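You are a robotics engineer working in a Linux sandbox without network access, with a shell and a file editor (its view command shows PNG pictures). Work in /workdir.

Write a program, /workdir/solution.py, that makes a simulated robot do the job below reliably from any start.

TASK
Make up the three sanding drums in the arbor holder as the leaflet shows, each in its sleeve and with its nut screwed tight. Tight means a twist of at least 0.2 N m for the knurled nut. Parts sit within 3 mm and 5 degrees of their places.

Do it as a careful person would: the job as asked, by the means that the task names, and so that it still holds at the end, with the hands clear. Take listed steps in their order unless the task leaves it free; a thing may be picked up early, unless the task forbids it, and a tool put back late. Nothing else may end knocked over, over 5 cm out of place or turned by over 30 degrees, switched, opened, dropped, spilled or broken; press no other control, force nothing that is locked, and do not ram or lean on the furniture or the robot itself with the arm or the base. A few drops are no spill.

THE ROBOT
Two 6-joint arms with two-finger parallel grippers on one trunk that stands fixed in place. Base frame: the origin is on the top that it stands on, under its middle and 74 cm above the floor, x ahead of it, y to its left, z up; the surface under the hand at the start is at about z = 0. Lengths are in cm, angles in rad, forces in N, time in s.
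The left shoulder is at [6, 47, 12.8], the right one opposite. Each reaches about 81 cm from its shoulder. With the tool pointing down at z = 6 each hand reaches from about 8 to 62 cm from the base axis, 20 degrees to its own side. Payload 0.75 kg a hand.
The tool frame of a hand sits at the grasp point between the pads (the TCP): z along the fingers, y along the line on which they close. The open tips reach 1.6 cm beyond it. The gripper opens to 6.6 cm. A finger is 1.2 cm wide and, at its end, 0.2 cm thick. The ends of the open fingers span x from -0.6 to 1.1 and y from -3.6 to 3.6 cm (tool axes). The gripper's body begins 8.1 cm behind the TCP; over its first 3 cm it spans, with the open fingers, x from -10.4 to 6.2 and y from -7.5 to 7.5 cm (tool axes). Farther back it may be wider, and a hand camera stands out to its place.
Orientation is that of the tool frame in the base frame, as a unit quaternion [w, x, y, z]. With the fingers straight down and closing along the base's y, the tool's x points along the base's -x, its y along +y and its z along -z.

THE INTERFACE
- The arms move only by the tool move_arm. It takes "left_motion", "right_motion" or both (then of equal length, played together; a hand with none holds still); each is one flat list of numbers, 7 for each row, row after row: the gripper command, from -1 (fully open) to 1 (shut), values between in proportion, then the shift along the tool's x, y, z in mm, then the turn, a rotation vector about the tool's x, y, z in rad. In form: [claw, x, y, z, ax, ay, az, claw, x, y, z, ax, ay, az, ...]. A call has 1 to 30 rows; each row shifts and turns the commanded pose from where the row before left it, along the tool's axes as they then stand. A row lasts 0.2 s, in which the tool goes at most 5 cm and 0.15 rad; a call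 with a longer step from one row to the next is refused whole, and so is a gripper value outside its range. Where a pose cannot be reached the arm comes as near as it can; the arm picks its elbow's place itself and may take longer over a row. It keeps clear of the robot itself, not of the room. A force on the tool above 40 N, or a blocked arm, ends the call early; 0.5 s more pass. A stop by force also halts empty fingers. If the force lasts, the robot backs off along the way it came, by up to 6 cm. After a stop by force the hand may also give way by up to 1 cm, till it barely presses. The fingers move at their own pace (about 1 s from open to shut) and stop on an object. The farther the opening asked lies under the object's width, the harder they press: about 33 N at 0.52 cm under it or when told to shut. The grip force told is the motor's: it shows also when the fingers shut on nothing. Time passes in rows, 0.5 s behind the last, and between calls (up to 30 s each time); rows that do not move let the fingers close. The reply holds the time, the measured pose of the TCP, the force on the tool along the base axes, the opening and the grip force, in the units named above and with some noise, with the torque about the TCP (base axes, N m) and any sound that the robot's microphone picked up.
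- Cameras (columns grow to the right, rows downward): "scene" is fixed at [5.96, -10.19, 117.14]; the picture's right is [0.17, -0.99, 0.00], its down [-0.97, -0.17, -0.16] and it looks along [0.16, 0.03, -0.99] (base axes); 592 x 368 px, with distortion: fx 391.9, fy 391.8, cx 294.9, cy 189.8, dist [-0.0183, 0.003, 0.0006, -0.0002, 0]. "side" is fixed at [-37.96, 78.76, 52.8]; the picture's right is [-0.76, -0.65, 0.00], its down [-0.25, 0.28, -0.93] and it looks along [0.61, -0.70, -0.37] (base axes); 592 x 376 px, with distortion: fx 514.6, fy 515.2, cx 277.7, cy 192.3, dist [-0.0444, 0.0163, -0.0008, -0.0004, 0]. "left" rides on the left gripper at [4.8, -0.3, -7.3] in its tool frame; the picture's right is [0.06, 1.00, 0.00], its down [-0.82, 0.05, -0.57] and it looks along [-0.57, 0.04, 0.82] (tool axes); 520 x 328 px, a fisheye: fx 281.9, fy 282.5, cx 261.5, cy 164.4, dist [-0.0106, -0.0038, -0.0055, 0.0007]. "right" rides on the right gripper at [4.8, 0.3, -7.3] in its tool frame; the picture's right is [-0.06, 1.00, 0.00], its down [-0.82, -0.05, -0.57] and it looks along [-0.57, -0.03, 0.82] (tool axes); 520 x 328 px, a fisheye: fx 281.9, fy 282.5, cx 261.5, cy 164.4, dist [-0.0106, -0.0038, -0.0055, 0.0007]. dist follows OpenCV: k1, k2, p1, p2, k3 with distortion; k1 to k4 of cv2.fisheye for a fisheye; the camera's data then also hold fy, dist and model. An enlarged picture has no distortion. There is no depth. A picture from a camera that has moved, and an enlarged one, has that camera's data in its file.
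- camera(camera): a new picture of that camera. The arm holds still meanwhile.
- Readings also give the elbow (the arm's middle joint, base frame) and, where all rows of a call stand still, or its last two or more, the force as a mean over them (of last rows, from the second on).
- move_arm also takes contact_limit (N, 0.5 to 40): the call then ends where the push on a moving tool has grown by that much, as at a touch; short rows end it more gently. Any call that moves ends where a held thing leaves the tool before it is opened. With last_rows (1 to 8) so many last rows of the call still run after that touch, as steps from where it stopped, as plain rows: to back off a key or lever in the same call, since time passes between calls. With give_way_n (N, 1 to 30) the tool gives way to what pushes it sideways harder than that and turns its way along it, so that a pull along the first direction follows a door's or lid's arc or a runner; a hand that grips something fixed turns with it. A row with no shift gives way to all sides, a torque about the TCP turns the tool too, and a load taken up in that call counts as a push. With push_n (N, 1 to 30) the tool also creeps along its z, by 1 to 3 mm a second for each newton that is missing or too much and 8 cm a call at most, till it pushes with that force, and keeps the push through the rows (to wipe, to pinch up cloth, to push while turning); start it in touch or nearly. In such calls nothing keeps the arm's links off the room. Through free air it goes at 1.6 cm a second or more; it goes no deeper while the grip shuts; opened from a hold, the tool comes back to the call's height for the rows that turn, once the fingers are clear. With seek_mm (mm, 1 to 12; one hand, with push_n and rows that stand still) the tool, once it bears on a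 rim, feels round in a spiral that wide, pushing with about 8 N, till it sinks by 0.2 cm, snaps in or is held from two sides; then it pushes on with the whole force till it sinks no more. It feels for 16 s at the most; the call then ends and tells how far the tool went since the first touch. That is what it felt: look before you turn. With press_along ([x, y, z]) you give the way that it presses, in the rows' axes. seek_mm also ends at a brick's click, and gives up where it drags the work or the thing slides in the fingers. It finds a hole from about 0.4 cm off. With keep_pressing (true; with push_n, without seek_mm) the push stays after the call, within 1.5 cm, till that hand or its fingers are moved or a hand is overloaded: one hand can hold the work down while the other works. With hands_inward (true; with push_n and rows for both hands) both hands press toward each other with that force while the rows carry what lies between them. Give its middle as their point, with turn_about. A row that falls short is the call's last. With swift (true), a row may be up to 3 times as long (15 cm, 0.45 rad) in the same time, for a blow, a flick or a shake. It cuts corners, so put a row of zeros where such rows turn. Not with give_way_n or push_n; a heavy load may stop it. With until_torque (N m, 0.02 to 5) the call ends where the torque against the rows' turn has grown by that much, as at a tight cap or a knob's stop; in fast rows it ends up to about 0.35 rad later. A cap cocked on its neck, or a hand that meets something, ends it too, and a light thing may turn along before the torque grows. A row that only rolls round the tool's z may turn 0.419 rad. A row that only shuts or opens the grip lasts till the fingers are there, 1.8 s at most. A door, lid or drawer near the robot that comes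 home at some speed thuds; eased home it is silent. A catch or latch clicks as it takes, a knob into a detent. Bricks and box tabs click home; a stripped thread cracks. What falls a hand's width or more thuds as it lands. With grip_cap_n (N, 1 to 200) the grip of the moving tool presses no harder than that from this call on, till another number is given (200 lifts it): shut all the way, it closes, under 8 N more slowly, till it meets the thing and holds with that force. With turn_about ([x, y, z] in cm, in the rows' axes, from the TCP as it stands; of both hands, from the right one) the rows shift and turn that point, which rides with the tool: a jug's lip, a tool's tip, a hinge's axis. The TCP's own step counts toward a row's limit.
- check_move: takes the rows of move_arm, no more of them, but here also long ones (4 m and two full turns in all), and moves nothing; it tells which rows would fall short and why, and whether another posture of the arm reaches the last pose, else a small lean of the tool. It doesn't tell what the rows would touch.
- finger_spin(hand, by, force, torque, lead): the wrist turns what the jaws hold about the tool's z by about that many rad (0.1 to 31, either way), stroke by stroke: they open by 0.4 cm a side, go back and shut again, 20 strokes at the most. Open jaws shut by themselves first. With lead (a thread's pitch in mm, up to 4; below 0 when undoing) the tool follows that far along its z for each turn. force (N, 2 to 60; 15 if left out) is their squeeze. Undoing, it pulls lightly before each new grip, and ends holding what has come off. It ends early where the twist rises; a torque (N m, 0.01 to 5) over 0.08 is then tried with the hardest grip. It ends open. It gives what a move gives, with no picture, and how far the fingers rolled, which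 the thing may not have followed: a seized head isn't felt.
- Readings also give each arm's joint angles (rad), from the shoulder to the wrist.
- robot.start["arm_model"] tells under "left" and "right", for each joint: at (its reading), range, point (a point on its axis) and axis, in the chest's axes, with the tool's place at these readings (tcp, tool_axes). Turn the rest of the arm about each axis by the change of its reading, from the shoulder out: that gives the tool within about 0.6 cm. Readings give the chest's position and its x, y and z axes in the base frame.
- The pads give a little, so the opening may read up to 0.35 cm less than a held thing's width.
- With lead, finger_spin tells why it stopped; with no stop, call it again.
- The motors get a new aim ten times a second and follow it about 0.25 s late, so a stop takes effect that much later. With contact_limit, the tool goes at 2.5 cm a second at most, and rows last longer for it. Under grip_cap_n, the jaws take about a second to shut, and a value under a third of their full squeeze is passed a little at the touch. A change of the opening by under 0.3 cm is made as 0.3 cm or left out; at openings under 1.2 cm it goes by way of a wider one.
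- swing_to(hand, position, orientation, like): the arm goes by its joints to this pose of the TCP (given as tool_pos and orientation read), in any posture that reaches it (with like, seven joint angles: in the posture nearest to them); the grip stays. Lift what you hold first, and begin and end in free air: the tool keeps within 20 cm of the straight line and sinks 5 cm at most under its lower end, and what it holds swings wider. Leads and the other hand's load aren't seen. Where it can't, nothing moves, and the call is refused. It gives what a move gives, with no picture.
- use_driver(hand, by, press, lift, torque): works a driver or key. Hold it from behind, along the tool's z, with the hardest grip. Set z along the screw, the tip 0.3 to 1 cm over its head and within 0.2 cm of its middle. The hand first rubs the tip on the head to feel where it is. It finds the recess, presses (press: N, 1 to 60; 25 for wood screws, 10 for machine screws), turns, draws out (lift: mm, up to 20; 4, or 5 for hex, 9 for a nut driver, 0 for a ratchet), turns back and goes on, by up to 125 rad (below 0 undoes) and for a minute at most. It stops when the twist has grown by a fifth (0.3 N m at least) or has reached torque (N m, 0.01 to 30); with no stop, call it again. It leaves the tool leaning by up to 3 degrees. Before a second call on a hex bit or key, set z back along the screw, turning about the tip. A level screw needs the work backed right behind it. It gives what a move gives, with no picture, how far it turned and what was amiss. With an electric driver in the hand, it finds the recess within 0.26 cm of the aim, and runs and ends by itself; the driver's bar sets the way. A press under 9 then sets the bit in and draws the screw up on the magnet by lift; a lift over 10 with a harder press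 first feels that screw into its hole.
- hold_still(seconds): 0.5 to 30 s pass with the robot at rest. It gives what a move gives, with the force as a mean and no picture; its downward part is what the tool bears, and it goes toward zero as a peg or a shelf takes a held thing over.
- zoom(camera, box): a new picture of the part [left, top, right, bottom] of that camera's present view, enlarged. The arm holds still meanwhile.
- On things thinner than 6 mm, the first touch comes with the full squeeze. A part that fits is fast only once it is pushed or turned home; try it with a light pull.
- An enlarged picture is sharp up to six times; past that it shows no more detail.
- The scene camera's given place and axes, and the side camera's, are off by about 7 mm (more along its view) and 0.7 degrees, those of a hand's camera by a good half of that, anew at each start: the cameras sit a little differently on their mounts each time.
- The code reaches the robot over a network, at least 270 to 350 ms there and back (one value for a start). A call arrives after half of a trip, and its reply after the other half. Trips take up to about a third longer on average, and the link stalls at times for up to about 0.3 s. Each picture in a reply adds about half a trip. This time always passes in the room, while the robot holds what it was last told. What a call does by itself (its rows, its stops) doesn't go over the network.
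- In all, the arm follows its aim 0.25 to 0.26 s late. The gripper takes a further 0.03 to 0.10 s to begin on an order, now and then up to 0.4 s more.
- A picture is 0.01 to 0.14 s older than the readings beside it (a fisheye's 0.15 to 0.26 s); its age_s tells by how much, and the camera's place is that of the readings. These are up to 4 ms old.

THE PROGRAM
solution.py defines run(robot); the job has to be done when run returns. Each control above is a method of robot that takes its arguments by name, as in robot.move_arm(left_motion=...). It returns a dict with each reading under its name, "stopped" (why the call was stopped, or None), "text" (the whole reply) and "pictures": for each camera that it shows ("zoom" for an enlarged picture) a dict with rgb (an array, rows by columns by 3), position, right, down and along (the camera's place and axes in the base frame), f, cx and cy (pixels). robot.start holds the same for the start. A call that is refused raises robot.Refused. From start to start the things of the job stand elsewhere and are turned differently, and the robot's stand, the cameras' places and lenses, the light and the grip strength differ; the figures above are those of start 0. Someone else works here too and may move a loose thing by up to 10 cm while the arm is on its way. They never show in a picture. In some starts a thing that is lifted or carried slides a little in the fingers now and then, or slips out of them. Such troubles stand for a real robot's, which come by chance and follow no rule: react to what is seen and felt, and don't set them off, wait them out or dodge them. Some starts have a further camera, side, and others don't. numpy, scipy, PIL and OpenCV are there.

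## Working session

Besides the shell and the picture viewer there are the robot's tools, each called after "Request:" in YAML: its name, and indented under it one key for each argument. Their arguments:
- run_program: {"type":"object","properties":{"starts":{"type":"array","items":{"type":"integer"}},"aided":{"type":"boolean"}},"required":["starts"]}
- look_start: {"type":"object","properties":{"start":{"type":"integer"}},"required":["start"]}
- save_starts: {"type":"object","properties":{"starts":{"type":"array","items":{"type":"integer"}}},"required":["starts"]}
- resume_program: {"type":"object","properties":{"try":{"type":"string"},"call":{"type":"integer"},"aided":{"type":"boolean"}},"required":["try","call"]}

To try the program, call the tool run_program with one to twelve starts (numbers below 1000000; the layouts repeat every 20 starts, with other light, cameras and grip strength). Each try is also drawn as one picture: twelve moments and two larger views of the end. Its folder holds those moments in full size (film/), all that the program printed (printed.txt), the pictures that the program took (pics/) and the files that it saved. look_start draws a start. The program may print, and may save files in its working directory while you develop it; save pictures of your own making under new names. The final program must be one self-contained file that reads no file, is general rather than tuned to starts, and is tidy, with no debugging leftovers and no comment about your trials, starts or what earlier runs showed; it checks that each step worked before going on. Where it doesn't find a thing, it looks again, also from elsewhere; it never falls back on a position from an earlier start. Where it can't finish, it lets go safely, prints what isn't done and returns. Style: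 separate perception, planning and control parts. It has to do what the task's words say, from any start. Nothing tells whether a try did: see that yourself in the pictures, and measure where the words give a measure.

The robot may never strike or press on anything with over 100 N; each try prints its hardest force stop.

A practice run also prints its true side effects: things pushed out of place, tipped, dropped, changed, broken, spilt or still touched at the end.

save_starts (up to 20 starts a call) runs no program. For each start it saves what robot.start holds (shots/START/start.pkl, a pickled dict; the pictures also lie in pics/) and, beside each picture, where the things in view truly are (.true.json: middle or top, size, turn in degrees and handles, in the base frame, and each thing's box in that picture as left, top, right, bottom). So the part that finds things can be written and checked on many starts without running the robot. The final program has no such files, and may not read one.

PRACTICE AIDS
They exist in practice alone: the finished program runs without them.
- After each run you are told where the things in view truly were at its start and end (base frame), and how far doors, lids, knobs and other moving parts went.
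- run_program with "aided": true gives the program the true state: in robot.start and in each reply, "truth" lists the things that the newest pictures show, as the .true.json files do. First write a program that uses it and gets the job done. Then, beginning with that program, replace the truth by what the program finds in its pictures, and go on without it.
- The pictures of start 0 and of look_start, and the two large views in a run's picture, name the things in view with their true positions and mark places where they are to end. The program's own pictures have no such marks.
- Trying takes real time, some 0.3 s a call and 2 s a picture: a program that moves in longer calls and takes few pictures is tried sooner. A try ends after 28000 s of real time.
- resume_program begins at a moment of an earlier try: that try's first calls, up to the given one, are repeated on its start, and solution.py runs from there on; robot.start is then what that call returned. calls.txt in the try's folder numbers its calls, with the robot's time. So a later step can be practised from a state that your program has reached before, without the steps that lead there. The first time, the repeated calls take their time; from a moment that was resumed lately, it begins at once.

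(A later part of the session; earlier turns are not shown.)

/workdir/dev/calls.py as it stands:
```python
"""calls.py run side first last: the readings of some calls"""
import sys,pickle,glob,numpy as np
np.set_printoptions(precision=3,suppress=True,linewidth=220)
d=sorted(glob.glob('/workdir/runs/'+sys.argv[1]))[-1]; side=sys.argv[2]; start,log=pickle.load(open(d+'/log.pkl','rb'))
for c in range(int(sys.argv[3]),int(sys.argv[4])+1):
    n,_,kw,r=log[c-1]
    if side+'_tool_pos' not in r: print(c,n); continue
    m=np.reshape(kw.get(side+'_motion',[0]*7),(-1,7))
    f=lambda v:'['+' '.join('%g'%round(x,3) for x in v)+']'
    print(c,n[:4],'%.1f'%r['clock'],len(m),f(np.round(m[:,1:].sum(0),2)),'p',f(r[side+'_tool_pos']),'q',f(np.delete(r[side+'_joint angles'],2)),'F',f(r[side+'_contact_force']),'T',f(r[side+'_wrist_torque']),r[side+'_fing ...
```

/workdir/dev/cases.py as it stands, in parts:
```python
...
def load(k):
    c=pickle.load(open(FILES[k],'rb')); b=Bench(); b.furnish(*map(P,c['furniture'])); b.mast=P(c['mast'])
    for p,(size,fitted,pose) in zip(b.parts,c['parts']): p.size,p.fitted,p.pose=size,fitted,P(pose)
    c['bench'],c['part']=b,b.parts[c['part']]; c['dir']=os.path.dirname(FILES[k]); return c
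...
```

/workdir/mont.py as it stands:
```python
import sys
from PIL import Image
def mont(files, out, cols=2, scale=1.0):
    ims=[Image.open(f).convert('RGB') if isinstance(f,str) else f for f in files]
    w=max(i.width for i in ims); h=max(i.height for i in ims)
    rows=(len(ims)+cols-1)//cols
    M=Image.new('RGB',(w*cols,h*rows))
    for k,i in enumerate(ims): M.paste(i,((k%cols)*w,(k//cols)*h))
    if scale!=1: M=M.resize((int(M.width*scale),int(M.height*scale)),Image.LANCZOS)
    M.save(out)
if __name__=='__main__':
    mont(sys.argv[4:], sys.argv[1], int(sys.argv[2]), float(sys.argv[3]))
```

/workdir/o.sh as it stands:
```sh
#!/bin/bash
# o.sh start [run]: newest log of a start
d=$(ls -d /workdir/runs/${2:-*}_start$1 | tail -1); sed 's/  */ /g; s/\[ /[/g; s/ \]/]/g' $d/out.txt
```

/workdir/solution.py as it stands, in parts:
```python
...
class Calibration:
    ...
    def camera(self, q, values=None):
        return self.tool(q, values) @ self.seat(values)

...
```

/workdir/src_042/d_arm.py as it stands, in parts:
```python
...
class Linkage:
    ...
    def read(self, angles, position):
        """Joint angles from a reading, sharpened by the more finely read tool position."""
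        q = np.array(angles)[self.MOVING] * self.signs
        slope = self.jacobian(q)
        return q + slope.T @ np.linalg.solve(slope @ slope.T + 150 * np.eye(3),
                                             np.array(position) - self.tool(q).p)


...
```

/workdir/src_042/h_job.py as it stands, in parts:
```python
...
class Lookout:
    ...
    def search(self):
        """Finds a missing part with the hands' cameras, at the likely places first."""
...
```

```bash
cd /workdir && python3 dev/calls.py 042_start110 right 292 300;  python3 dev/calls.py 041_start100 right 72 79; python3 dev/calls.py 038_start70 left 100 106;  python3 dev/calls.py 042_start110 right 73 78; ls runs/042_start110/v11[0-5]* runs/042_start110/v29* runs/042_start110/v253*; python3 mont.py /tmp/m.png 3 0.8 runs/042_start110/v105* runs/042_start110/v112* runs/042_start110/v115* runs/042_start110/v293* runs/042_start110/v298* runs/042_start110/v301*
```

```text
292 move 450.2 1 [-0.26 -1.06 1.52 -0 0 0] p [15.67 11.65 13.21] q [1.398 0.644 0.969 0.031 1.189 -0.037] F [-2.1 -7.9 -1.6] T [-0.02 -0.05 0.02] 2.78 0.0 
293 zoom
294 move 453.6 9 [23.99 -1.09 59.06 0 0.02 0.01] p [15.72 11.74 7.35] q [1.398 0.682 1.094 0.031 1.026 -0.038] F [-0.5 1.5 2] T [-0.09 0 0.03] 2.78 0.1 
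295 move 455.4 3 [0 0 0 0 0 0] p [15.69 11.55 7.13] q [1.398 0.682 1.1 0.031 1.03 -0.035] F [-1.4 -2 2.9] T [-0.01 -0.01 0.03] 0.69 25.3 
296 move 458.1 9 [-24.3 1.62 -61.48 -0 -0.03 -0] p [15.7 11.44 11.57] q [1.396 0.651 1.005 0.031 1.161 -0.028] F [-0.1 -0.9 -3.6] T [0.06 -0.02 0.06] 0.62 25.1 
297 zoom
298 zoom
299 move 462.8 9 [65.34 -125.06 -49.08 -0.04 0.02 -0.17] p [27.85 3.09 14.95] q [1.098 0.471 1.201 0.185 1.178 -0.539] F [1.5 4.6 1.4] T [-0.02 -0.04 -0.05] 0.64 25.5 
300 zoom
72 move 154.7 1 [-3.88 0.35 0.26 -0 -0.01 -0.01] p [11.36 11.03 6.54] q [1.478 0.667 1.143 0.003 1.033 -0.026] F [0.6 -3.2 0.5] T [-0.07 0.01 -0.02] 2.8 0.1 
73 move 155.7 1 [-1.18 0.2 -0.45 -0 -0 -0] p [11.36 11.05 6.49] q [1.478 0.668 1.141 0.003 1.033 -0.026] F [-0.6 -7.4 0.1] T [0.07 -0.02 -0.03] 2.8 0.2 
74 move 156.8 1 [-1.14 0.18 -0.81 -0 -0 -0] p [11.34 11.22 6.58] q [1.478 0.67 1.136 0.005 1.031 -0.026] F [-0.5 -4.4 0.2] T [-0.05 0.04 -0.02] 2.8 0.0 
75 move 158.8 3 [0 0 0 0 0 0] p [11.32 11.26 6.65] q [1.478 0.672 1.131 0.005 1.037 -0.026] F [-0.5 -4.4 0.5] T [0 -0.02 -0.03] 0.68 33.0 
76 move 161.6 10 [-21.23 -0.27 -61.8 0 -0.03 -0] p [11.28 11.06 11.32] q [1.478 0.634 1.04 0.007 1.169 -0.03] F [0.5 -0.1 -3.5] T [0.05 -0.02 -0.04] 0.62 32.9 
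77 zoom
78 zoom
79 move 167.9 16 [252.86 -122.36 -99.48 -0.05 0.04 -0.08] p [22.86 -15.95 15.11] q [0.962 -0.129 2.011 0.23 1.04 -0.731] F [1.2 1.7 -0.7] T [-0.03 0.01 -0.04] 0.62 33.6 
100 move 200.2 1 [0 0 0 0 0 0] p [28.97 61.07 24.85] q [-0.55 -0.297 1.815 0 1.621 0.002] F [-0.5 0.3 -0.2] T [0.04 0.01 -0.02] 6.6 0.2 
101 move 201.3 1 [0 0 0 0 0 0] p [28.97 61.07 24.85] q [-0.55 -0.297 1.815 0 1.621 0.002] F [-0.1 -0.8 -0.1] T [0.02 -0.02 0] 6.6 0.0 
102 move 202.3 1 [0 0 0 0 0 0] p [28.97 61.07 24.85] q [-0.55 -0.297 1.815 0 1.621 0.002] F [-0.2 0.4 -0.3] T [-0.01 0 -0.01] 6.6 0.1 
103 move 204.2 1 [0 0 0 0 0 0] p [28.97 61.07 24.85] q [-0.55 -0.297 1.815 0 1.621 0.002] F [0.3 0 0.9] T [-0.04 -0.05 -0.01] 6.6 0.1 
104 move 206.9 1 [0 0 0 0 0 0] p [28.96 61.07 24.85] q [-0.55 -0.297 1.815 0 1.621 0.002] F [-0.9 0.1 1] T [-0.02 0 -0.01] 6.6 0.0 
105 zoom
106 move 210.9 1 [0 0 0 0 0 0] p [28.96 61.07 24.85] q [-0.55 -0.298 1.815 0 1.621 0.002] F [-0.2 1.4 0.3] T [-0.02 -0.04 0.03] 6.6 0.0 
73 move 156.5 1 [5.63 -0.28 2.11 0 0.01 0] p [15.78 0.9 7.33] q [1.36 0.326 1.698 0.035 0.778 -0.044] F [0.6 3.7 0.1] T [-0.07 0.01 -0.05] 2.81 0.0 
74 move 157.6 1 [1.18 -0.12 0.08 0 -0 0] p [15.76 0.79 7.19] q [1.36 0.326 1.703 0.037 0.775 -0.044] F [1.3 3.9 -0.7] T [-0.09 -0.01 -0.05] 2.81 0.1 
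75 move 159.4 3 [0 0 0 0 0 0] p [15.76 0.74 7.15] q [1.36 0.326 1.705 0.035 0.775 -0.044] F [-0.2 3.3 0] T [0.04 0.05 -0.02] 0.69 25.3 
76 move 161.8 8 [-22.97 1.11 -50.03 -0 -0.02 -0] p [15.74 0.45 11.56] q [1.358 0.262 1.644 0.033 0.899 -0.042] F [0.1 -0.2 -3.2] T [0.06 0.03 0.05] 0.69 24.9 
77 zoom
78 move 165.8 11 [101.81 -181.21 -23.77 0.21 0.03 0.55] p [27.52 -15.94 11.72] q [0.99 -0.063 2.065 -0.063 0.813 0.222] F [-0.1 0.9 1.1] T [-0.05 -0.05 0.04] 0.69 24.7 
runs/042_start110/v1112_187_spun.jpg
runs/042_start110/v1117_188_spun.jpg
runs/042_start110/v111_032_hold.jpg
runs/042_start110/v112_033_hold.jpg
runs/042_start110/v1133_189_spun.jpg
runs/042_start110/v1142_190_spun.jpg
runs/042_start110/v114_034_hold.jpg
runs/042_start110/v1158_191_spun.jpg
runs/042_start110/v115_035_hold.jpg
runs/042_start110/v290_072_sight.jpg
runs/042_start110/v293_073_sight.jpg
runs/042_start110/v297_074_hold.jpg
runs/042_start110/v298_075_hold.jpgls: cannot access 'runs/042_start110/v253*': No such file or directory
```

View /tmp/m.png

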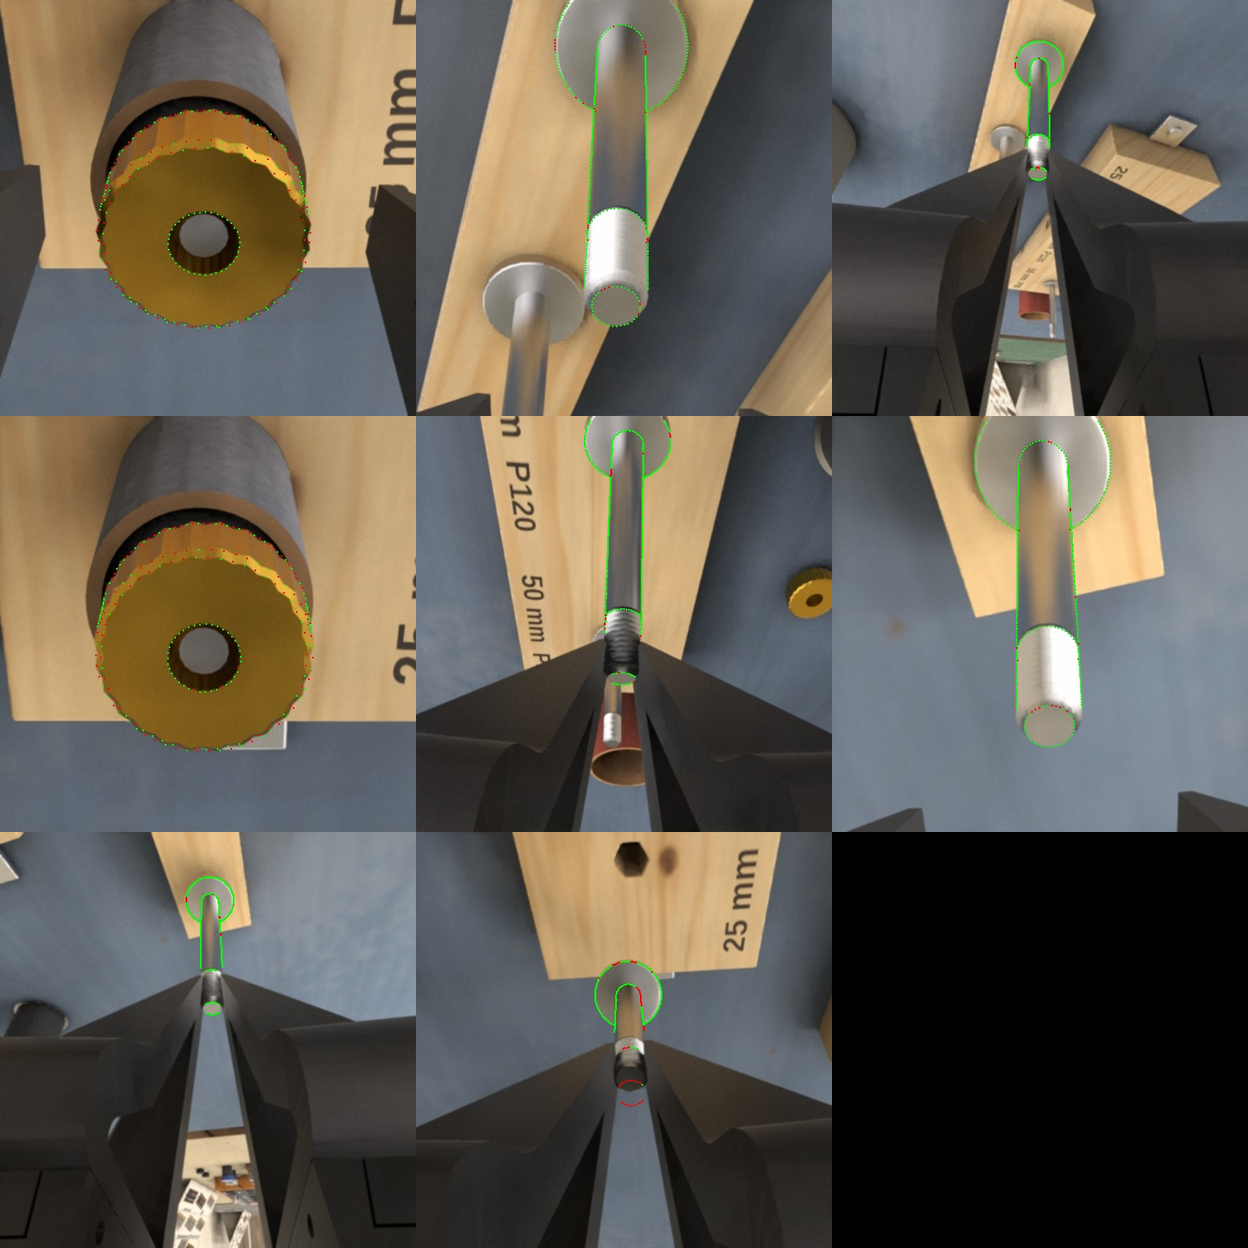

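```bash
cd /workdir && python3 - <<'EOF'
import glob,re,numpy as np,pickle,collections
C=collections.Counter()
for f in sorted(glob.glob('/workdir/runs/0[234]*/out.txt')):
    L=open(f).read().splitlines()
    try: start,log=pickle.load(open(f.replace('out.txt','log.pkl'),'rb'))
    except Exception: continue
    if 'truth' not in start: continue
    ys=[t['centre'][1] for t in start['truth'] if t['name']=='arbor']
    if len(ys)<3: continue
    last=None
    for k,l in enumerate(L):
        m=re.search(r'sight arbor <\[(.*?)\] tilt (\d+)',l)
        if m: last=[float(x) for x in m.group(1).split()]+[int(m.group(2))]
        if '=====' in l: err=l.split('=====')[1]
        if re.search(r'\] gap .* width 0.800',l) and last and last[3]<5:
            hs=[x for x in L[k+1:k+4] if 'hold arbor' in x]
            if not hs: continue
            h=hs[1] if len(hs)>1 and int(hs[1][1:].split()[0])==int(hs[0][1:].split()[0])+1 else hs[0]
            v=[float(x) for x in re.search(r'hold arbor \[(.*?)\]',h).group(1).split()]
            slot=int(np.argmin(np.abs(np.array(sorted(ys,reverse=True))-last[1])))
            C[slot,abs(v[2])>4]+=1
            if abs(v[2])>4: print(f.split('/')[-2],l.split()[0],'slot',slot,v[2],err)
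print(sorted(C.items()))
EOF
cat dev/x14.py | head -40
```

```text
026_start10 [74 slot 2 -21.75  arbor large right 0.350 None 0.128
032_start0 [72 slot 0 -23.42  arbor large left 0.500 0.855
034_start55 [148 slot 1 -32.59  arbor medium right 0.350 0.289
038_start63 [101 slot 1 -10.39  arbor small left 0.350 0.103
038_start70 [103 slot 1 -13.01  arbor small right 0.350 0.102
041_start100 [75 slot 0 -35.49  arbor large right 0.350 0.861
041_start95 [105 slot 0 -14.92  arbor small left 0.350 0.092
042_start110 [109 slot 0 -35.21  arbor medium left 0.350 0.107
042_start110 [295 slot 0 -33.44  arbor small right 0.350 0.308
[((0, False), 134), ((0, True), 5), ((1, False), 133), ((1, True), 3), ((2, False), 136), ((2, True), 1)]
# one injected drop for each kind, no screwing
import random as _rnd
_given_up=set(); _R=_rnd.Random(5); _due={}
Job.PATIENCE,Job.MOST_STEPS=30,120
def _tight(s,nut): nut.tight=True
Job.tighten=_tight
_lack=Bench.lacking
Bench.lacking=lambda s,kind:[z for z in _lack(s,kind) if z not in _given_up]
_send=Hand.send
def send(s,rows,**o):
    if getattr(s,'inject',0) and s.load and len(rows)>2:
        s.inject-=1
        if not s.inject:
            k=_R.randrange(1,min(28,len(rows)-1)); claw=1-2*min(6.6,s.gap+1.5)/6.6
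            _send(s,rows[:k]+[[claw,*r[1:]] for r in rows[k:k+2]]); trace('INJECT drop',s.load,(s.pose@s.hold).p)
            _send(s,[[1,0,0,0,0,0,0]]*3); s.aim,s.adrift=command_for(s.q),True
            return False
    return _send(s,rows,**o)
Hand.send=send
_co=Job.carry_out
def co(job,e):
    if not _due:
        _R.seed(int(abs(job.hands['left'].q[1])*1e6)); _due.update({k:_R.randrange(1,4) for k in KINDS})
    _due[e.part.kind]-=1; hand=job.hands[e.side]
    hand.inject=_R.choice((1,2,2,2,2,2)) if _due[e.part.kind]==0 else 0
    try: _co(job,e)
    finally: hand.inject=0
Job.carry_out=co
_step=Job.step
def step(s):
    try: _step(s)
    except Impasse as e:
        b=s.bench; kind=[k for k in KINDS if b.lacking(k)][0]
        part=(b.missing() or [p for p in b.parts if p.kind==kind and not p.fitted])[0]
        print('GAVE UP',e)
        trace('IMPASSE',e,part.pose or 'missing'); z=part.size or b.lacking(part.kind)[0]; _given_up.add(z)
        for p in b.parts:
            if p is part or (p.size==z and not p.fitted): p.kind='junk'; p.pose=p.pose or Pose((200,0,0))
Job.step=step
```

```bash
cd /workdir && head -5 runs/042_start110/calls.txt | cut -c1-200; sed -n 107,112p runs/042_start110/calls.txt | cut -c1-200; cat > /tmp/exp.py <<'EOF'
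import pickle,numpy as np
def run(robot):
    start,log=pickle.load(open('/workdir/runs/042_start110/log.pkl','rb'))
    rows=np.reshape(log[109][2]['left_motion'],(-1,7))
    for row in rows:
        for k in range(2):
            r=robot.move_arm(left_motion=[row[0],*(row[1:]/2)])
            print(np.round(row[1:4]/2,1),r['left_tool_pos'],r['left_contact_force'],r['left_wrist_torque'],r['left_finger_gap'],r['left_grip_force'],r['stopped'])
    r=robot.camera(camera='left')
EOF
cp /tmp/exp.py solution.py; grep -n "RESUME" dev/x1[67].py | head
```

```text
1 4.5 s move_arm
2 5.6 s swing_to
3 10.8 s move_arm
4 11.8 s swing_to
5 12.2 s camera
107 209.8 s move_arm
108 210.9 s move_arm
109 212.7 s move_arm
110 215.1 s move_arm
111 215.4 s zoom
112 216.2 s zoom
dev/x16.py:1:RESUME=('034_start62',696)
dev/x16.py:28:    if len(_Dev.log)<RESUME[1]: return
dev/x17.py:1:RESUME=('034_start62',696)
dev/x17.py:22:    if len(_Dev.log)<RESUME[1]: return
```

Request:
resume_program:
  try: "042_start110"
  call: 109
  aided: true

```text
start 110: the program ran to its end; ended at 230 s after 17 calls; force stops 0; side effects: drum arbor0 is still touched; picture: runs/043_start110/film.png
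truly, at the start (base frame, cm): arbor middle [15.5, 12.0, 5.0], turned -90.0 degrees; small rubber drum middle [40.9, 9.0, 2.7], turned 59.0 degrees; small sanding sleeve middle [0.2, -17.5, 2.5], turned 19.0 degrees; arbor middle [15.5, 6.5, 5.0], turned -73.0 degrees; medium rubber drum middle [33.1, 20.7, 2.7], turned 34.0 degrees; medium sanding sleeve middle [15.7, -36.3, 2.5], turned 43.0 degrees; arbor middle [15.5, 1.0, 5.0], turned -56.0 degrees; large rubber drum middle [38.1, -5.5, 2.7], turned -81.0 degrees; large sanding sleeve middle [29.1, -26.2, 2.5], turned -132.0 degrees; knurled nut middle [38.3, -13.8, 0.7], turned 104.0 degrees; knurled nut middle [44.1, -32.7, 0.7], turned 112.0 degrees; knurled nut middle [36.3, -38.2, 0.7], turned 57.0 degrees; leaflet middle [55.8, -6.1, 13.3], turned -90.0 degrees
truly, at the end (base frame, cm): arbor middle [15.6, 12.0, 7.4], turned -82.0 degrees; small rubber drum middle [40.9, 9.0, 2.7], turned 59.0 degrees; small sanding sleeve middle [0.2, -17.5, 2.5], turned 19.0 degrees; arbor middle [15.5, 6.5, 5.0], turned -73.0 degrees; medium rubber drum middle [33.1, 20.7, 2.7], turned 34.0 degrees; medium sanding sleeve middle [15.7, -36.3, 2.5], turned 43.0 degrees; arbor middle [27.6, -15.5, 5.4], turned -90.0 degrees; large rubber drum middle [38.1, -5.5, 2.7], turned -81.0 degrees; large sanding sleeve middle [29.1, -26.2, 2.5], turned -132.0 degrees; knurled nut middle [38.3, -13.8, 0.7], turned 104.0 degrees; knurled nut middle [44.1, -32.7, 0.7], turned 112.0 degrees; knurled nut middle [36.3, -38.2, 0.7], turned 57.0 degrees; locker door middle [22.0, -96.2, 3.7], turned -93.0 degrees; leaflet middle [55.8, -6.1, 13.3], turned -90.0 degrees
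[-2.3  0.1 -2.4] [16.19, 12.55, 6.57] [0.1, -1.3, 0.9] [0.06, -0.04, -0.07] 0.67 25.0 None
[-2.3  0.1 -2.4] [16.21, 12.54, 6.58] [-0.2, -0.6, -1.4] [0.03, 0.05, -0.01] 0.67 24.7 None
[-2.3  0.1 -2.4] [16.2, 12.61, 6.56] [-0.6, 0.0, -0.9] [-0.08, -0.02, -0.03] 0.67 25.2 None
[-2.3  0.1 -2.4] [16.18, 12.55, 6.85] [-0.3, -1.0, -3.1] [0.01, -0.02, 0.03] 0.67 25.0 None
[-1.1  0.2 -3.5] [16.22, 12.53, 7.11] [-1.7, -0.5, -3.1] [-0.05, 0.01, -0.03] 0.67 25.1 None
[-1.1  0.2 -3.5] [16.21, 12.58, 7.49] [-0.4, -0.3, -3.2] [-0.08, -0.04, 0.01] 0.67 24.8 None
[-1.1  0.2 -3.5] [16.19, 12.62, 7.77] [-0.8, -0.4, -4.1] [-0.02, -0.03, 0.04] 0.67 25.0 None
[-1.1  0.2 -3.5] [16.25, 12.57, 8.14] [-1.3, 0.0, -4.1] [-0.1, -0.05, 0.02] 0.67 24.8 None
[-1.1  0.2 -3.5] [16.26, 12.65, 8.48] [0.1, -0.3, -2.3] [-0.03, -0.02, 0.02] 0.67 24.4 None
[-1.1  0.2 -3.5] [16.25, 12.64, 8.9] [-0.5, -0.4, -2.3] [-0.05, -0.02, 0.01] 0.76 18.1 None
[-1.1  0.2 -3.5] [16.33, 12.57, 9.25] [-0.4, 0.1, -3.3] [-0.06, 0.01, -0.02] 0.69 25.3 None
[-1.1  0.2 -3.5] [16.34, 12.61, 9.56] [0.3, -0.8, -3.1] [-0.04, -0.05, -0.01] 0.69 25.2 None
[-1.1  0.2 -3.5] [16.35, 12.62, 9.89] [0.5, 0.1, -2.7] [-0.01, -0.06, -0.01] 0.69 25.6 None
[-1.1  0.2 -3.5] [16.37, 12.62, 10.35] [-0.7, 0.5, -3.5] [-0.05, 0.0, 0.02] 0.69 24.7 None
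[-1.1  0.2 -3.5] [16.37, 12.65, 10.71] [0.5, -0.6, -2.4] [-0.04, -0.01, -0.04] 0.69 25.1 None
[-1.1  0.2 -3.5] [16.41, 12.58, 11.01] [-0.8, 0.2, -3.2] [-0.04, -0.03, 0.01] 0.69 24.6 None
```

```bash
cd /workdir && ./o.sh 116 042 | awk -F'[][ ]' '$2>=866 && $2<=975' | grep -v "way" | cut -c1-120 | head -100; ./o.sh 116 042 | grep "seated .* arbor\|calibration" | cut -c1-200
```

```text
[868 1299s] sight nut <[3.73 -19.87 0.01] tilt 0.1 yaw -0> moved [0.04 0.06 0.05] 208 233
[870 1302s] settle 2 [0.9 -0.42 -1.53]
[871 1302s] sight nut <[3.75 -19.89 0.02] tilt 0.1 yaw -0> moved [0.02 -0.03 0.01] 214 232
[882 1316s] settle 9 [0.8 -0.82 0.13]
[883 1318s] gap 2.470 width 2.600
[885 1320s] hold nut [-0.93 0.31 0.32 -0.1 0.01 0.] 163 165 0.988 gap 2.470
[887 1328s] hold nut [-0.18 0.03 0.06 0.05 0.57 0.] 161 166 0.970 gap 2.470
[888 1328s] holder 0.067 [0.15 -0.24 0.09 0. 0. -0.01] 82 86
[890 1331s] settle 2 [0.63 0.32 -1.73]
[891 1332s] lower [1.72 0.98 4.81] F [0.7 -0.7 1.]
[892 1333s] lower [0.31 2.65 2.69] F [0.9 1.4 0.9]
[893 1334s] lower [0.59 2.76 -0.03] F [-0.8 2.3 8.3]
[894 1336s] lower [2.02 3.8 -0.15] F [0.2 2.4 8.8]
[895 1336s] lower [2.83 4.64 -0.31] F [-0.7 -0.2 9.1]
[896 1336s] hold nut [-0.71 0.04 0.62 -0.01 4.63 0.] 162 167 0.970 gap 2.470
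[896 1336s] left 0.509
[896 1336s] MISSED 0.509
[900 1341s] hold nut [-0.16 0.02 0.12 0.01 0.41 -0.] 162 168 0.964 gap 2.470
[901 1341s] holder 0.066 [-0.08 0.04 0.1 -0.02 -0.01 0.03] 76 76
[903 1345s] settle 2 [1.42 0.01 -1.07]
[904 1346s] lower [0.42 -1.11 5.37] F [0.9 0.3 1.3]
[905 1347s] lower [1.37 2.12 1.52] F [0.7 0.8 1.7]
[906 1348s] lower [0.36 2.22 0.19] F [1.8 3.8 7.7]
[907 1350s] lower [1.54 3.9 0.04] F [0.8 0.6 9.]
[908 1351s] lower [2.62 5.47 -0.54] F [0.4 0.8 12.4]
[909 1351s] hold nut [-1.26 -0.02 0.87 -0.2 7.73 0.] 164 170 0.965 gap 2.480
[909 1351s] left 0.509
[909 1351s] MISSED 0.509
[913 1356s] hold nut [-0.32 -0.05 0.17 -0.2 1.47 -0.] 162 170 0.953 gap 2.470
[914 1356s] holder 0.065 [-0.22 0.3 -0.02 0. -0.01 0.02] 84 84
[915 1358s] settle 1 [-0.06 1.25 -2.43]
[916 1360s] lower [0.95 1.29 4.48] F [-0.7 1.5 1.5]
[917 1360s] lower [1.13 0.55 0.93] F [1. 1.7 1.3]
[918 1362s] lower [2.69 2.14 0.66] F [0.7 1.8 7.3]
[919 1363s] lower [3.63 3.61 0.1] F [0.4 -0.9 9.4]
[920 1363s] hold nut [-0.99 -0.04 0.49 0.07 4.85 0.] 176 181 0.972 gap 2.480
[920 1363s] left 0.537
[920 1363s] MISSED 0.537
[924 1368s] hold nut [-0.04 0.01 0.03 0.09 0.23 0.] 173 179 0.966 gap 2.470
[925 1368s] holder 0.066 [-0.08 -0. 0.05 -0.01 -0.01 -0.01] 83 83
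[927 1371s] settle 2 [-1.15 -0.7 -3.13]
[928 1372s] lower [1.17 -2.08 5.78] F [-0.1 1. 1.4]
[929 1373s] lower [1.52 -1.89 1.45] F [1.5 -0.3 1.5]
[930 1374s] lower [2.49 -0.65 0.84] F [0.6 -0.5 4.]
[931 1376s] lower [3.42 1.1 0.53] F [1.6 0. 8.9]
[932 1376s] lower [4.27 2.21 0.19] F [1. -1. 8.4]
[933 1376s] hold nut [-0.46 -0.01 0.17 0.11 3.37 -0.] 176 180 0.978 gap 2.470
[933 1376s] left 0.515
[933 1376s] MISSED 0.515
[937 1381s] hold nut [-0.05 0.01 -0. 0.1 0.48 0.] 175 180 0.972 gap 2.470
[938 1381s] holder 0.066 [-0.16 -0. 0.08 -0.02 -0.02 -0.03] 88 88
[940 1385s] settle 2 [0.08 -1.02 -2.65]
[941 1386s] lower [-1.54 -0.46 4.23] F [0.7 0.5 1.7]
[942 1387s] lower [-1.03 0.28 1.22] F [-0.6 0.5 0.6]
[943 1388s] lower [-0.88 0.57 0.45] F [-1.2 -0.6 3.3]
[944 1389s] lower [1.39 1.16 0.43] F [-1.7 -1.7 6.7]
[945 1390s] lower [2.51 3.72 -0.19] F [-1.7 -1.3 13.]
[946 1390s] hold nut [-0.92 0.02 0.63 -0.49 4.98 0.] 171 182 0.940 gap 2.480
[946 1390s] left 0.521
[946 1390s] MISSED 0.521
[950 1396s] hold nut [-0.05 -0.11 0.02 -0.32 0.26 -0.] 169 184 0.918 gap 2.470
[951 1396s] holder 0.066 [-0.15 -0. 0.06 0. -0.02 0.01] 98 99
[952 1398s] settle 1 [0.94 0.67 -1.84]
[953 1399s] lower [1.3 -0.99 4.31] F [1. 1.1 1.6]
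[954 1400s] lower [2.25 -1.07 1.04] F [1.1 -0.1 1.1]
[955 1401s] lower [1.53 0.74 -2.75] F [0.2 -0.1 2.]
[956 1402s] lower [1.9 1.07 -4.37] F [0.7 -1.2 4.4]
[957 1404s] lower [3.29 2.7 -4.12] F [0.5 -1.2 5.7]
[958 1404s] hold nut [-0.35 -0.03 -0. 0.05 3.5 -0.] 169 182 0.929 gap 2.470
[958 1404s] left 0.067
[964 1414s] seated nut [0.24 -1.08 0.57 0.09 -1.45 0.] 129 163
[964 1414s] ===== tighten large nut right
[969 1424s] nut [-0.28 -0.89 6.59] 0.007 0.842 tool [4.61 -0.38 61.23] idle 0.040
[971 1427s] settle 2 [0.93 0.5 -2.84]
[973 1430s] settle 2 [-0.26 0.98 0.43]
[974 1430s] nut [-0.14 -0.91 6.76] 0.007 0.875 tool [-2.84 -1.12 27.1] idle -0.060
[40 76s] calibration left [0.7 -1.02 -0.1] [-0.19 0.2 0.81 0. -0.17 -0.06 -1.33 0.94 -1.07] [0.01 0.11 0.48] sd [0.39 0.35 0.3]
[62 133s] calibration right [0.71 -1.45 -0.13] [0.24 0.67 -1.06 -0. -0.58 -0.35 4.66 -0.79 -2.37] [-0.07 -0. -0.37] sd [0.44 0.45 0.3]
[96 185s] seated large arbor [-0.06 0.85 0.12 -0.03 0.1 0.] 379 424
[130 240s] seated small arbor [0.68 -0.03 0.4 0. -0.05 -0.] 387 415
[155 276s] seated medium arbor [0.18 -0.16 0.46 0.02 -0. -0.] 392 419
```

```bash
cd /workdir && ./o.sh 110 042 | awk -F'[][ ]' '$2>=455 && $2<=482' | grep -v "way" | cut -c1-120 | head -40; python3 dev/calls.py 042_start110 right 468 479 | cut -c1-210
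```

```text
[456 669s] settle 2 [0.11 -0.54 -0.16]
[457 671s] gap 4.740 width 5.000
[459 673s] hold large drum [0.82 -0.14 0.42 0.01 -0.04 0.] 407 496 0.821 gap 4.740
[461 677s] hold large drum [-0.08 0.04 0.03 0.02 0.07 -0.] 414 496 0.835 gap 4.740
[462 677s] holder 0.067 [0.05 -0. 0.04 -0.01 0. 0.03] 53 53
[462 677s] settle 0 [1.31 0.27 3.25]
[463 680s] lower [-0.73 -0.59 5.5] F [1.1 1.1 0.8]
[464 681s] lower [-0.19 -0.97 2.96] F [1.2 0.6 1.1]
[465 682s] lower [-0.75 -0.69 -0.85] F [0. 0.8 1.1]
[466 683s] lower [-0.52 -0.41 -3.09] F [0.8 0.6 1.3]
[467 684s] lower [-0.54 -0.14 -4.9] F [0.4 0.8 0.4]
[468 686s] lower [-0.51 0.02 -13.47] F [-0.2 -0.6 -0.6]
[469 687s] lower [-0.57 0.28 -21.2] F [0.3 1. 0.6]
[470 688s] lower [-0.85 0.18 -29.25] F [-0.5 0. 0.]
[471 689s] lower [-0.38 -0.13 -37.59] F [0.6 0.4 0.4]
[472 690s] lower [-0.13 0.05 -45.73] F [-0.3 0. -0.1]
[473 692s] lower [-0.34 0. -53.58] F [0.3 0.6 2.3]
[474 693s] lower [-0.56 -0.16 -61.3] F [1.2 1.9 0.9]
[475 694s] lower [-0.5 -0.08 -64.16] F [0.7 0.2 1.6]
[476 695s] STOPPED move_arm stopped in row 1 (right hand): the force on the tool passed its limit at 40 N (the readings 
[477 695s] hold large drum [2.31 0.24 1.3 0.49 -0.35 0.] 394 468 0.842 gap 4.970
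[477 695s] left -0.051
[481 700s] seated large drum [0.86 -0.93 -0.09 0.07 -0.14 -0.] 443 531
[481 700s] ===== small drum small left 0.200 0.042
468 move 685.5 2 [1.5 -0.24 7.79 0 -0 0] p [27.7 -15.53 12.81] q [0.951 0.014 1.906 0.033 1.037 -0.044] F [-0.2 -0.6 -0.6] T [-0.06 -0.03 0.05] 4.74 8.5 
469 move 686.8 2 [1.48 -0.24 7.79 0 -0 0] p [27.71 -15.51 12.04] q [0.953 0.024 1.923 0.035 1.011 -0.044] F [0.3 1 0.6] T [-0.07 0.01 0.02] 4.74 8.3 
470 move 688.0 2 [1.49 -0.24 7.78 0 -0 0] p [27.69 -15.51 11.23] q [0.953 0.033 1.939 0.035 0.986 -0.045] F [-0.5 0 0] T [-0.03 0 -0.07] 4.83 11.0 
471 move 689.2 2 [1.48 -0.24 7.78 0 -0 0] p [27.73 -15.55 10.4] q [0.953 0.044 1.957 0.033 0.955 -0.045] F [0.6 0.4 0.4] T [-0.01 0.02 0.05] 4.95 11.6 
472 move 690.4 2 [1.55 -0.24 7.83 0 0 0] p [27.76 -15.52 9.58] q [0.953 0.056 1.97 0.031 0.93 -0.044] F [-0.3 0 -0.1] T [-0.04 0.03 0.06] 4.95 11.1 
473 move 691.7 2 [1.47 -0.24 7.78 0 -0 0] p [27.74 -15.53 8.8] q [0.953 0.068 1.986 0.031 0.902 -0.044] F [0.3 0.6 2.3] T [-0.06 0 -0.03] 4.95 11.5 
474 move 692.9 2 [1.47 -0.24 7.77 0 -0 0] p [27.73 -15.55 8.03] q [0.953 0.08 2 0.033 0.876 -0.045] F [1.2 1.9 0.9] T [-0.05 0.05 0.01] 4.95 10.9 
475 move 693.9 1 [0.69 -0.08 2.56 0 0 0] p [27.74 -15.54 7.74] q [0.953 0.084 2.004 0.033 0.867 -0.045] F [0.7 0.2 1.6] T [-0.05 0.08 -0.03] 4.95 12.1 
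476 move 694.8 1 [0.5 -0.08 2.47 0 -0 0] p [27.76 -15.72 7.47] q [0.955 0.087 2.009 0.021 0.864 -0.044] F [-1.3 -2 -1.7] T [0.08 0.03 -0.04] 4.97 9.5 stopped in row 1 (right hand): the force
477 zoom
478 move 696.6 1 [0 0 0 0 0 0] p [27.77 -15.71 7.48] q [0.955 0.087 2.009 0.021 0.864 -0.044] F [-1.3 -0.9 -1.5] T [-0.01 0.01 0] 4.97 9.2 
479 move 697.9 1 [0 0 0 0 0 0] p [27.78 -15.7 7.49] q [0.955 0.087 2.009 0.021 0.864 -0.044] F [-1.2 -0.7 -0.4] T [-0.01 0 -0.02] 6.55 0.1 
```

```bash
cd /workdir && python3 - <<'EOF'
import glob,re,numpy as np,collections
rows=collections.defaultdict(list); C=collections.defaultdict(collections.Counter)
for f in sorted(glob.glob('/workdir/runs/03[48]_*/out.txt')+glob.glob('/workdir/runs/04[012]*/out.txt')):
    txt=open(f).read()
    for part in txt.split('=====')[1:]:
        head=part.split('\n')[0]
        if 'tighten' in head or '<' in head: continue
        kind=next(k for k in('arbor','drum','sleeve','nut') if k in head)
        if 'lower' not in part: continue
        C[kind][part.count('MISSED')]+=1
        first=part.split('MISSED')[0]
        L=[[float(x) for x in m.split()] for m in re.findall(r'lower \[(.*?)\]',first)]
        above=[l for l in L[:6] if l[2]>0.8]
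        if above: rows[kind].append((np.hypot(*above[-1][:2]),'MISSED' in part))
for k in C:
    print(k,sorted(C[k].items()))
    A=np.array(rows[k],float)
    print('   ',[(lo,int(((A[:,0]>=lo)&(A[:,0]<hi)).sum()),int(A[(A[:,0]>=lo)&(A[:,0]<hi),1].sum())) for lo,hi in((0,.5),(.5,1),(1,1.5),(1.5,2),(2,9))])
EOF
```

```text
arbor [(0, 173), (1, 4), (3, 1), (4, 1), (5, 1), (7, 1)]
    [(0, 24, 0), (0.5, 52, 2), (1, 45, 0), (1.5, 36, 1), (2, 23, 5)]
drum [(0, 175), (1, 5)]
    [(0, 28, 0), (0.5, 55, 0), (1, 43, 0), (1.5, 24, 1), (2, 22, 3)]
sleeve [(0, 180), (2, 1)]
    [(0, 37, 0), (0.5, 69, 1), (1, 34, 0), (1.5, 24, 0), (2, 15, 0)]
nut [(0, 169), (1, 6), (5, 1)]
    [(0, 37, 0), (0.5, 72, 1), (1, 40, 2), (1.5, 16, 1), (2, 10, 3)]
```

```bash
cd /workdir && for k in 46 47 48 49; do echo "--- t$k"; cat dev/t$k.py; done
```

```text
--- t46
import sys,pickle,glob,re,numpy as np
np.set_printoptions(precision=2,suppress=True,linewidth=200)
for d in sys.argv[1:]:
    d='/workdir/runs/'+d
    start,log=pickle.load(open(d+'/log.pkl','rb')); cur=[]
    def rel(r,p):
        y={t['name'].split()[-1]:t['yaw'] for t in r.get('truth',[]) if np.linalg.norm(np.array(t['centre'][:2])-p[:2])<4.5}
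        return ((y['nut']-y['arbor'])%360,y['arbor']) if 'arbor' in y and 'nut' in y else (np.nan,np.nan)
    strokes=[]
    for l in open(d+'/out.txt'):
        if '= tighten' in l: side=l.split()[-1]; name=l.split()[-3]; strokes=[]
        elif '   nut ' in l and 'idle' in l: strokes.append([])
        elif ' roll ' in l and 'twist' in l:
            w=l.split(); c=int(w[0][1:]); r=log[c-1][3]; p=np.array(r[side+'_tool_pos'])
            strokes[-1].append((float(w[5]),*rel(r,p),r[side+'_grip_force']))
        elif 'SCREWED' in l:
            print(d[-11:],name,side,'%.0fN'%np.median([s[3] for S in strokes for s in S]))
            out=[]
            for S in [S for S in strokes if S][-16:]:
                A=np.array(S); out.append('%.0f>%.0f:%.2f'%(A[0,1],A[-1,1],A[:,0].max()))
            print('   ',*out)
--- t47
import sys,pickle,glob,re,numpy as np
exec(open('/workdir/dev/plot.py').read())
np.set_printoptions(precision=2,suppress=True,linewidth=200)
nuts=[]
for d in sorted(glob.glob('/workdir/runs/030_*')+glob.glob('/workdir/runs/034_*')+glob.glob('/workdir/runs/038_*')):
    start,log=pickle.load(open(d+'/log.pkl','rb')); per={}
    def rel(r,p):
        y={t['name'].split()[-1]:t['yaw'] for t in r.get('truth',[]) if np.linalg.norm(np.array(t['centre'][:2])-p[:2])<4.5}
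        return ((y['nut']-y['arbor'])%360) if 'arbor' in y and 'nut' in y else np.nan
    for l in open(d+'/out.txt'):
        if '= tighten' in l: side=l.split()[-1]; name=l.split()[-3]; cur=per.setdefault(name,[]); k=0
        elif '   nut ' in l and 'idle' in l: k+=1
        elif ' roll ' in l and 'twist' in l:
            w=l.split(); c=int(w[0][1:]); r=log[c-1][3]; p=np.array(r[side+'_tool_pos'])
            cur.append((float(w[5]),rel(r,p),rel(log[c-2][3],p),r[side+'_grip_force'],k,sum(log[c-1][2][side+'_motion'][6::7])))
    for name,cur in per.items():
        if cur: nuts.append((d[-11:],name,np.array(cur)))
    del log
pickle.dump(nuts,open('/tmp/nuts.pkl','wb'))
print(len(nuts))
--- t48
import pickle,numpy as np,cv2
exec(open('/workdir/dev/plot.py').read())
np.set_printoptions(precision=2,suppress=True,linewidth=200)
nuts=pickle.load(open('/tmp/nuts.pkl','rb')); P={}
for d,name,A in nuts:
    G=np.median(A[:,3]); ok=~np.isnan(A[:,1]); A=A[ok]
    if len(A)<10: continue
    fin=A[-1,1]+np.median((A[-4:,1]-A[-1,1]+180)%360-180)
    left=(A[:,1]-fin+180)%360-180; adv=(A[:,2]-A[:,1]+180)%360-180
    k=len(A)-1
    while k>0 and abs(left[k])<40: k-=1
    g='<24' if G<24 else '<27' if G<27 else '<30' if G<30 else '30+'
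    for j in range(k+1,len(A)):
        if adv[j]>=3: P.setdefault(g,[]).append((left[j]+np.random.uniform(-.4,.4),A[j,0]*100,adv[j]<0.6*np.degrees(A[j,5])))
for g in P: P[g]+= [(-2,0,0),(40,40,0)]
scatter({g:P[g] for g in sorted(P)},cols=2,w=560)
--- t49
import pickle,numpy as np
nuts=pickle.load(open('/tmp/nuts.pkl','rb')); R=[]
for d,name,A in nuts:
    G=np.median(A[:,3]); A=A[~np.isnan(A[:,1])]
    if len(A)<10: continue
    fin=A[-1,1]+np.median((A[-4:,1]-A[-1,1]+180)%360-180)
    left=(A[:,1]-fin+180)%360-180; adv=(A[:,2]-A[:,1]+180)%360-180
    k=len(A)-1
    while k>0 and abs(left[k])<40: k-=1
    pts=[(left[j],A[j,0]) for j in range(k+1,len(A)) if adv[j]>=2 and A[j,0]>0.075 and left[j]>1.5]
    n=np.sum(np.diff(A[k:,4])!=0)
    if pts: R.append((np.mean([t+0.018*l for l,t in pts]),d,name,G,n,len(pts)))
R.sort()
for r in R[:16]: print('%.2f %s %s %.0fN wrenchings %d points %d'%r)
for lo,hi in((0,24),(24,30),(30,40)): 
    v=[r[0] for r in R if lo<=r[3]<hi]; print(lo,hi,len(v),'%.3f %.3f'%(np.mean(v),np.std(v)))
```

```bash
cd /workdir && sed -i "s#glob.glob('/workdir/runs/030_\*')+glob.glob('/workdir/runs/034_\*')+glob.glob('/workdir/runs/038_\*')#sum((glob.glob('/workdir/runs/%s_*'%k) for k in sys.argv[1:]),[])#; s/d\[-11:\]/d.split('\/')[-1]/" dev/t47.py && python3 dev/t47.py 038 040 041 042 && python3 dev/t49.py && python3 dev/t46.py 042_start108 042_start109 042_start117 041_start104 041_start99 && python3 dev/t48.py; cat dev/plot.py | head -20
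```

```text
143
0.24 042_start111 medium 33N wrenchings 5 points 3
0.24 038_start67 medium 22N wrenchings 16 points 3
0.25 038_start71 large 26N wrenchings 9 points 2
0.25 041_start95 medium 22N wrenchings 7 points 2
0.27 042_start117 large 23N wrenchings 9 points 2
0.27 041_start104 large 29N wrenchings 11 points 2
0.27 038_start71 small 26N wrenchings 6 points 2
0.27 038_start68 small 23N wrenchings 10 points 3
0.27 042_start109 large 23N wrenchings 20 points 2
0.27 038_start64 large 23N wrenchings 10 points 1
0.28 042_start112 small 29N wrenchings 6 points 4
0.28 042_start108 medium 22N wrenchings 17 points 3
0.28 040_start96 medium 33N wrenchings 8 points 1
0.28 041_start104 small 29N wrenchings 5 points 2
0.28 038_start53 medium 33N wrenchings 5 points 1
0.28 041_start103 small 33N wrenchings 6 points 3
0 24 39 0.313 0.036
24 30 26 0.313 0.033
30 40 77 0.329 0.031
42_start108 medium left 22N
    92>92:0.19 92>91:0.20 91>91:0.13 90>91:0.13 91>90:0.23 90>89:0.21 89>89:0.17 89>89:0.18 89>89:0.24 88>89:0.17 88>88:0.18 88>88:0.19 88>87:0.24 87>87:0.16 87>87:0.20 87>87:0.21
42_start108 large right 22N
    125>125:0.20 124>125:0.19 124>125:0.16 124>124:0.15 124>124:0.18 124>124:0.18 124>123:0.18 123>123:0.22 123>123:0.22 123>123:0.15 123>123:0.17 123>123:0.17 122>123:0.20 122>122:0.16 122>122:0.18 122>122:0.19
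42_start108 small left 22N
    263>63:0.16 61>61:0.13 60>60:0.20 59>58:0.17 58>58:0.21 58>58:0.20 58>57:0.20 57>57:0.16 56>56:0.23 56>56:0.26 56>55:0.22 56>55:0.21 55>54:0.24 54>54:0.22 54>53:0.20 54>53:0.24
42_start109 large right 23N
    272>272:0.15 271>271:0.19 271>270:0.13 270>270:0.23 270>270:0.22 270>270:0.19 269>269:0.19 269>269:0.18 269>269:0.15 269>268:0.16 268>269:0.20 269>268:0.25 269>269:0.20 268>268:0.16 268>268:0.17 268>267:0.15
42_start109 medium left 23N
    220>32:0.06 286>94:0.08 346>157:0.07 49>218:0.02 197>281:0.06 264>54:0.16 53>51:0.27 51>49:0.20 50>50:0.23 49>49:0.18 49>48:0.25 47>47:0.26 48>47:0.22 47>46:0.24 46>46:0.22 46>46:0.20
42_start109 small left 23N
    301>111:0.03 3>169:0.08 67>235:0.07 129>302:0.04 198>10:0.07 354>76:0.08 61>193:0.22 193>188:0.27 188>187:0.22 187>186:0.21 187>186:0.22 186>185:0.22 186>186:0.29 186>185:0.24 185>184:0.21 184>184:0.27
42_start117 small left 23N
    207>207:0.21 207>207:0.19 207>207:0.15 206>207:0.19 207>207:0.17 206>206:0.20 206>205:0.20 206>205:0.11 206>206:0.18 206>206:0.20 205>205:0.20 205>205:0.19 204>204:0.20 204>205:0.15 204>205:0.24 204>205:0.22
42_start117 medium right 23N
    178>338:0.18 337>337:0.20 337>333:0.25 332>332:0.18 333>332:0.24 332>331:0.19 331>331:0.22 332>331:0.22 331>331:0.23 331>331:0.20 330>330:0.24 331>330:0.21 330>330:0.23 330>329:0.23 329>329:0.24 329>329:0.21
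42_start117 large right 23N
    195>6:0.05 261>68:0.04 321>129:0.03 20>190:0.02 81>251:0.06 232>310:0.06 293>85:0.18 85>84:0.23 84>83:0.27 83>82:0.23 83>82:0.24 82>82:0.26 81>81:0.21 81>80:0.23 80>80:0.23 80>80:0.27
41_start104 medium left 29N
    205>205:0.11 205>205:0.22 205>204:0.17 204>204:0.15 204>204:0.14 204>204:0.18 204>203:0.20 204>204:0.19 204>203:0.17 203>203:0.22 203>203:0.17 203>203:0.21 203>203:0.18 203>202:0.24 202>203:0.15 202>202:0.24
41_start104 large right 29N
    236>40:0.02 0>105:0.06 88>164:0.06 149>225:0.05 207>14:0.18 14>13:0.19 13>13:0.19 12>13:0.24 12>12:0.17 12>12:0.26 11>11:0.20 11>11:0.21 11>10:0.27 10>9:0.21 10>9:0.25 9>8:0.21
41_start104 small left 29N
    100>271:0.05 162>334:0.04 226>34:0.02 282>94:0.01 346>150:0.03 43>218:0.07 202>359:0.23 359>358:0.25 358>357:0.23 357>356:0.25 356>356:0.31 356>355:0.28
041_start99 medium left 22N
    134>212:0.05 194>341:0.19 341>341:0.22 340>340:0.23 340>340:0.14 340>339:0.23 340>340:0.23 339>339:0.21 339>339:0.16 339>338:0.22 338>338:0.23 338>337:0.15 338>337:0.25 337>337:0.23 337>336:0.24 336>336:0.17
041_start99 large right 22N
    268>76:0.02 327>140:0.04 46>199:0.06 183>262:0.07 245>36:0.12 36>32:0.27 32>32:0.18 32>32:0.22 32>31:0.17 32>31:0.23 31>30:0.20 31>30:0.26 30>30:0.17 29>29:0.23 29>29:0.23 29>29:0.06
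041_start99 small left 22N
    25>24:0.21 24>24:0.22 23>23:0.18 23>23:0.22 23>22:0.23 23>22:0.23 22>22:0.23 21>21:0.22 21>20:0.23 21>20:0.21 20>20:0.20 20>20:0.16 20>19:0.19 20>19:0.28 19>19:0.19 20>19:0.20
def scatter(panels,name='/tmp/m.png',cols=3,w=420):
    from PIL import Image
    S=np.full((w*((len(panels)+cols-1)//cols),w*cols,3),255,np.uint8)
    for k,(title,pts) in enumerate(panels.items()):
        a=np.array([p[:2] for p in pts],float); lo,hi=a.min(0),a.max(0); im=S[k//cols*w:k//cols*w+w,k%cols*w:k%cols*w+w].copy()
        f=lambda p:(int(35+(p[0]-lo[0])/(hi[0]-lo[0])*(w-45)),int(w-25-(p[1]-lo[1])/(hi[1]-lo[1])*(w-45)))
        for p in pts: cv2.circle(im,f(p),1+bool(p[2]),(220,0,0) if p[2] else (0,160,0),-1)
        for t in np.linspace(0,1,6):
            v=lo+t*(hi-lo); cv2.putText(im,'%.1f'%v[0],(f(v)[0]-20,w-8),0,0.35,(0,0,0)); cv2.putText(im,'%.1f'%v[1],(0,f(v)[1]),0,0.35,(0,0,0))
        cv2.putText(im,title,(60,12),0,0.45,(0,0,200)); S[k//cols*w:k//cols*w+w,k%cols*w:k%cols*w+w]=im
    Image.fromarray(S).save(name)
```

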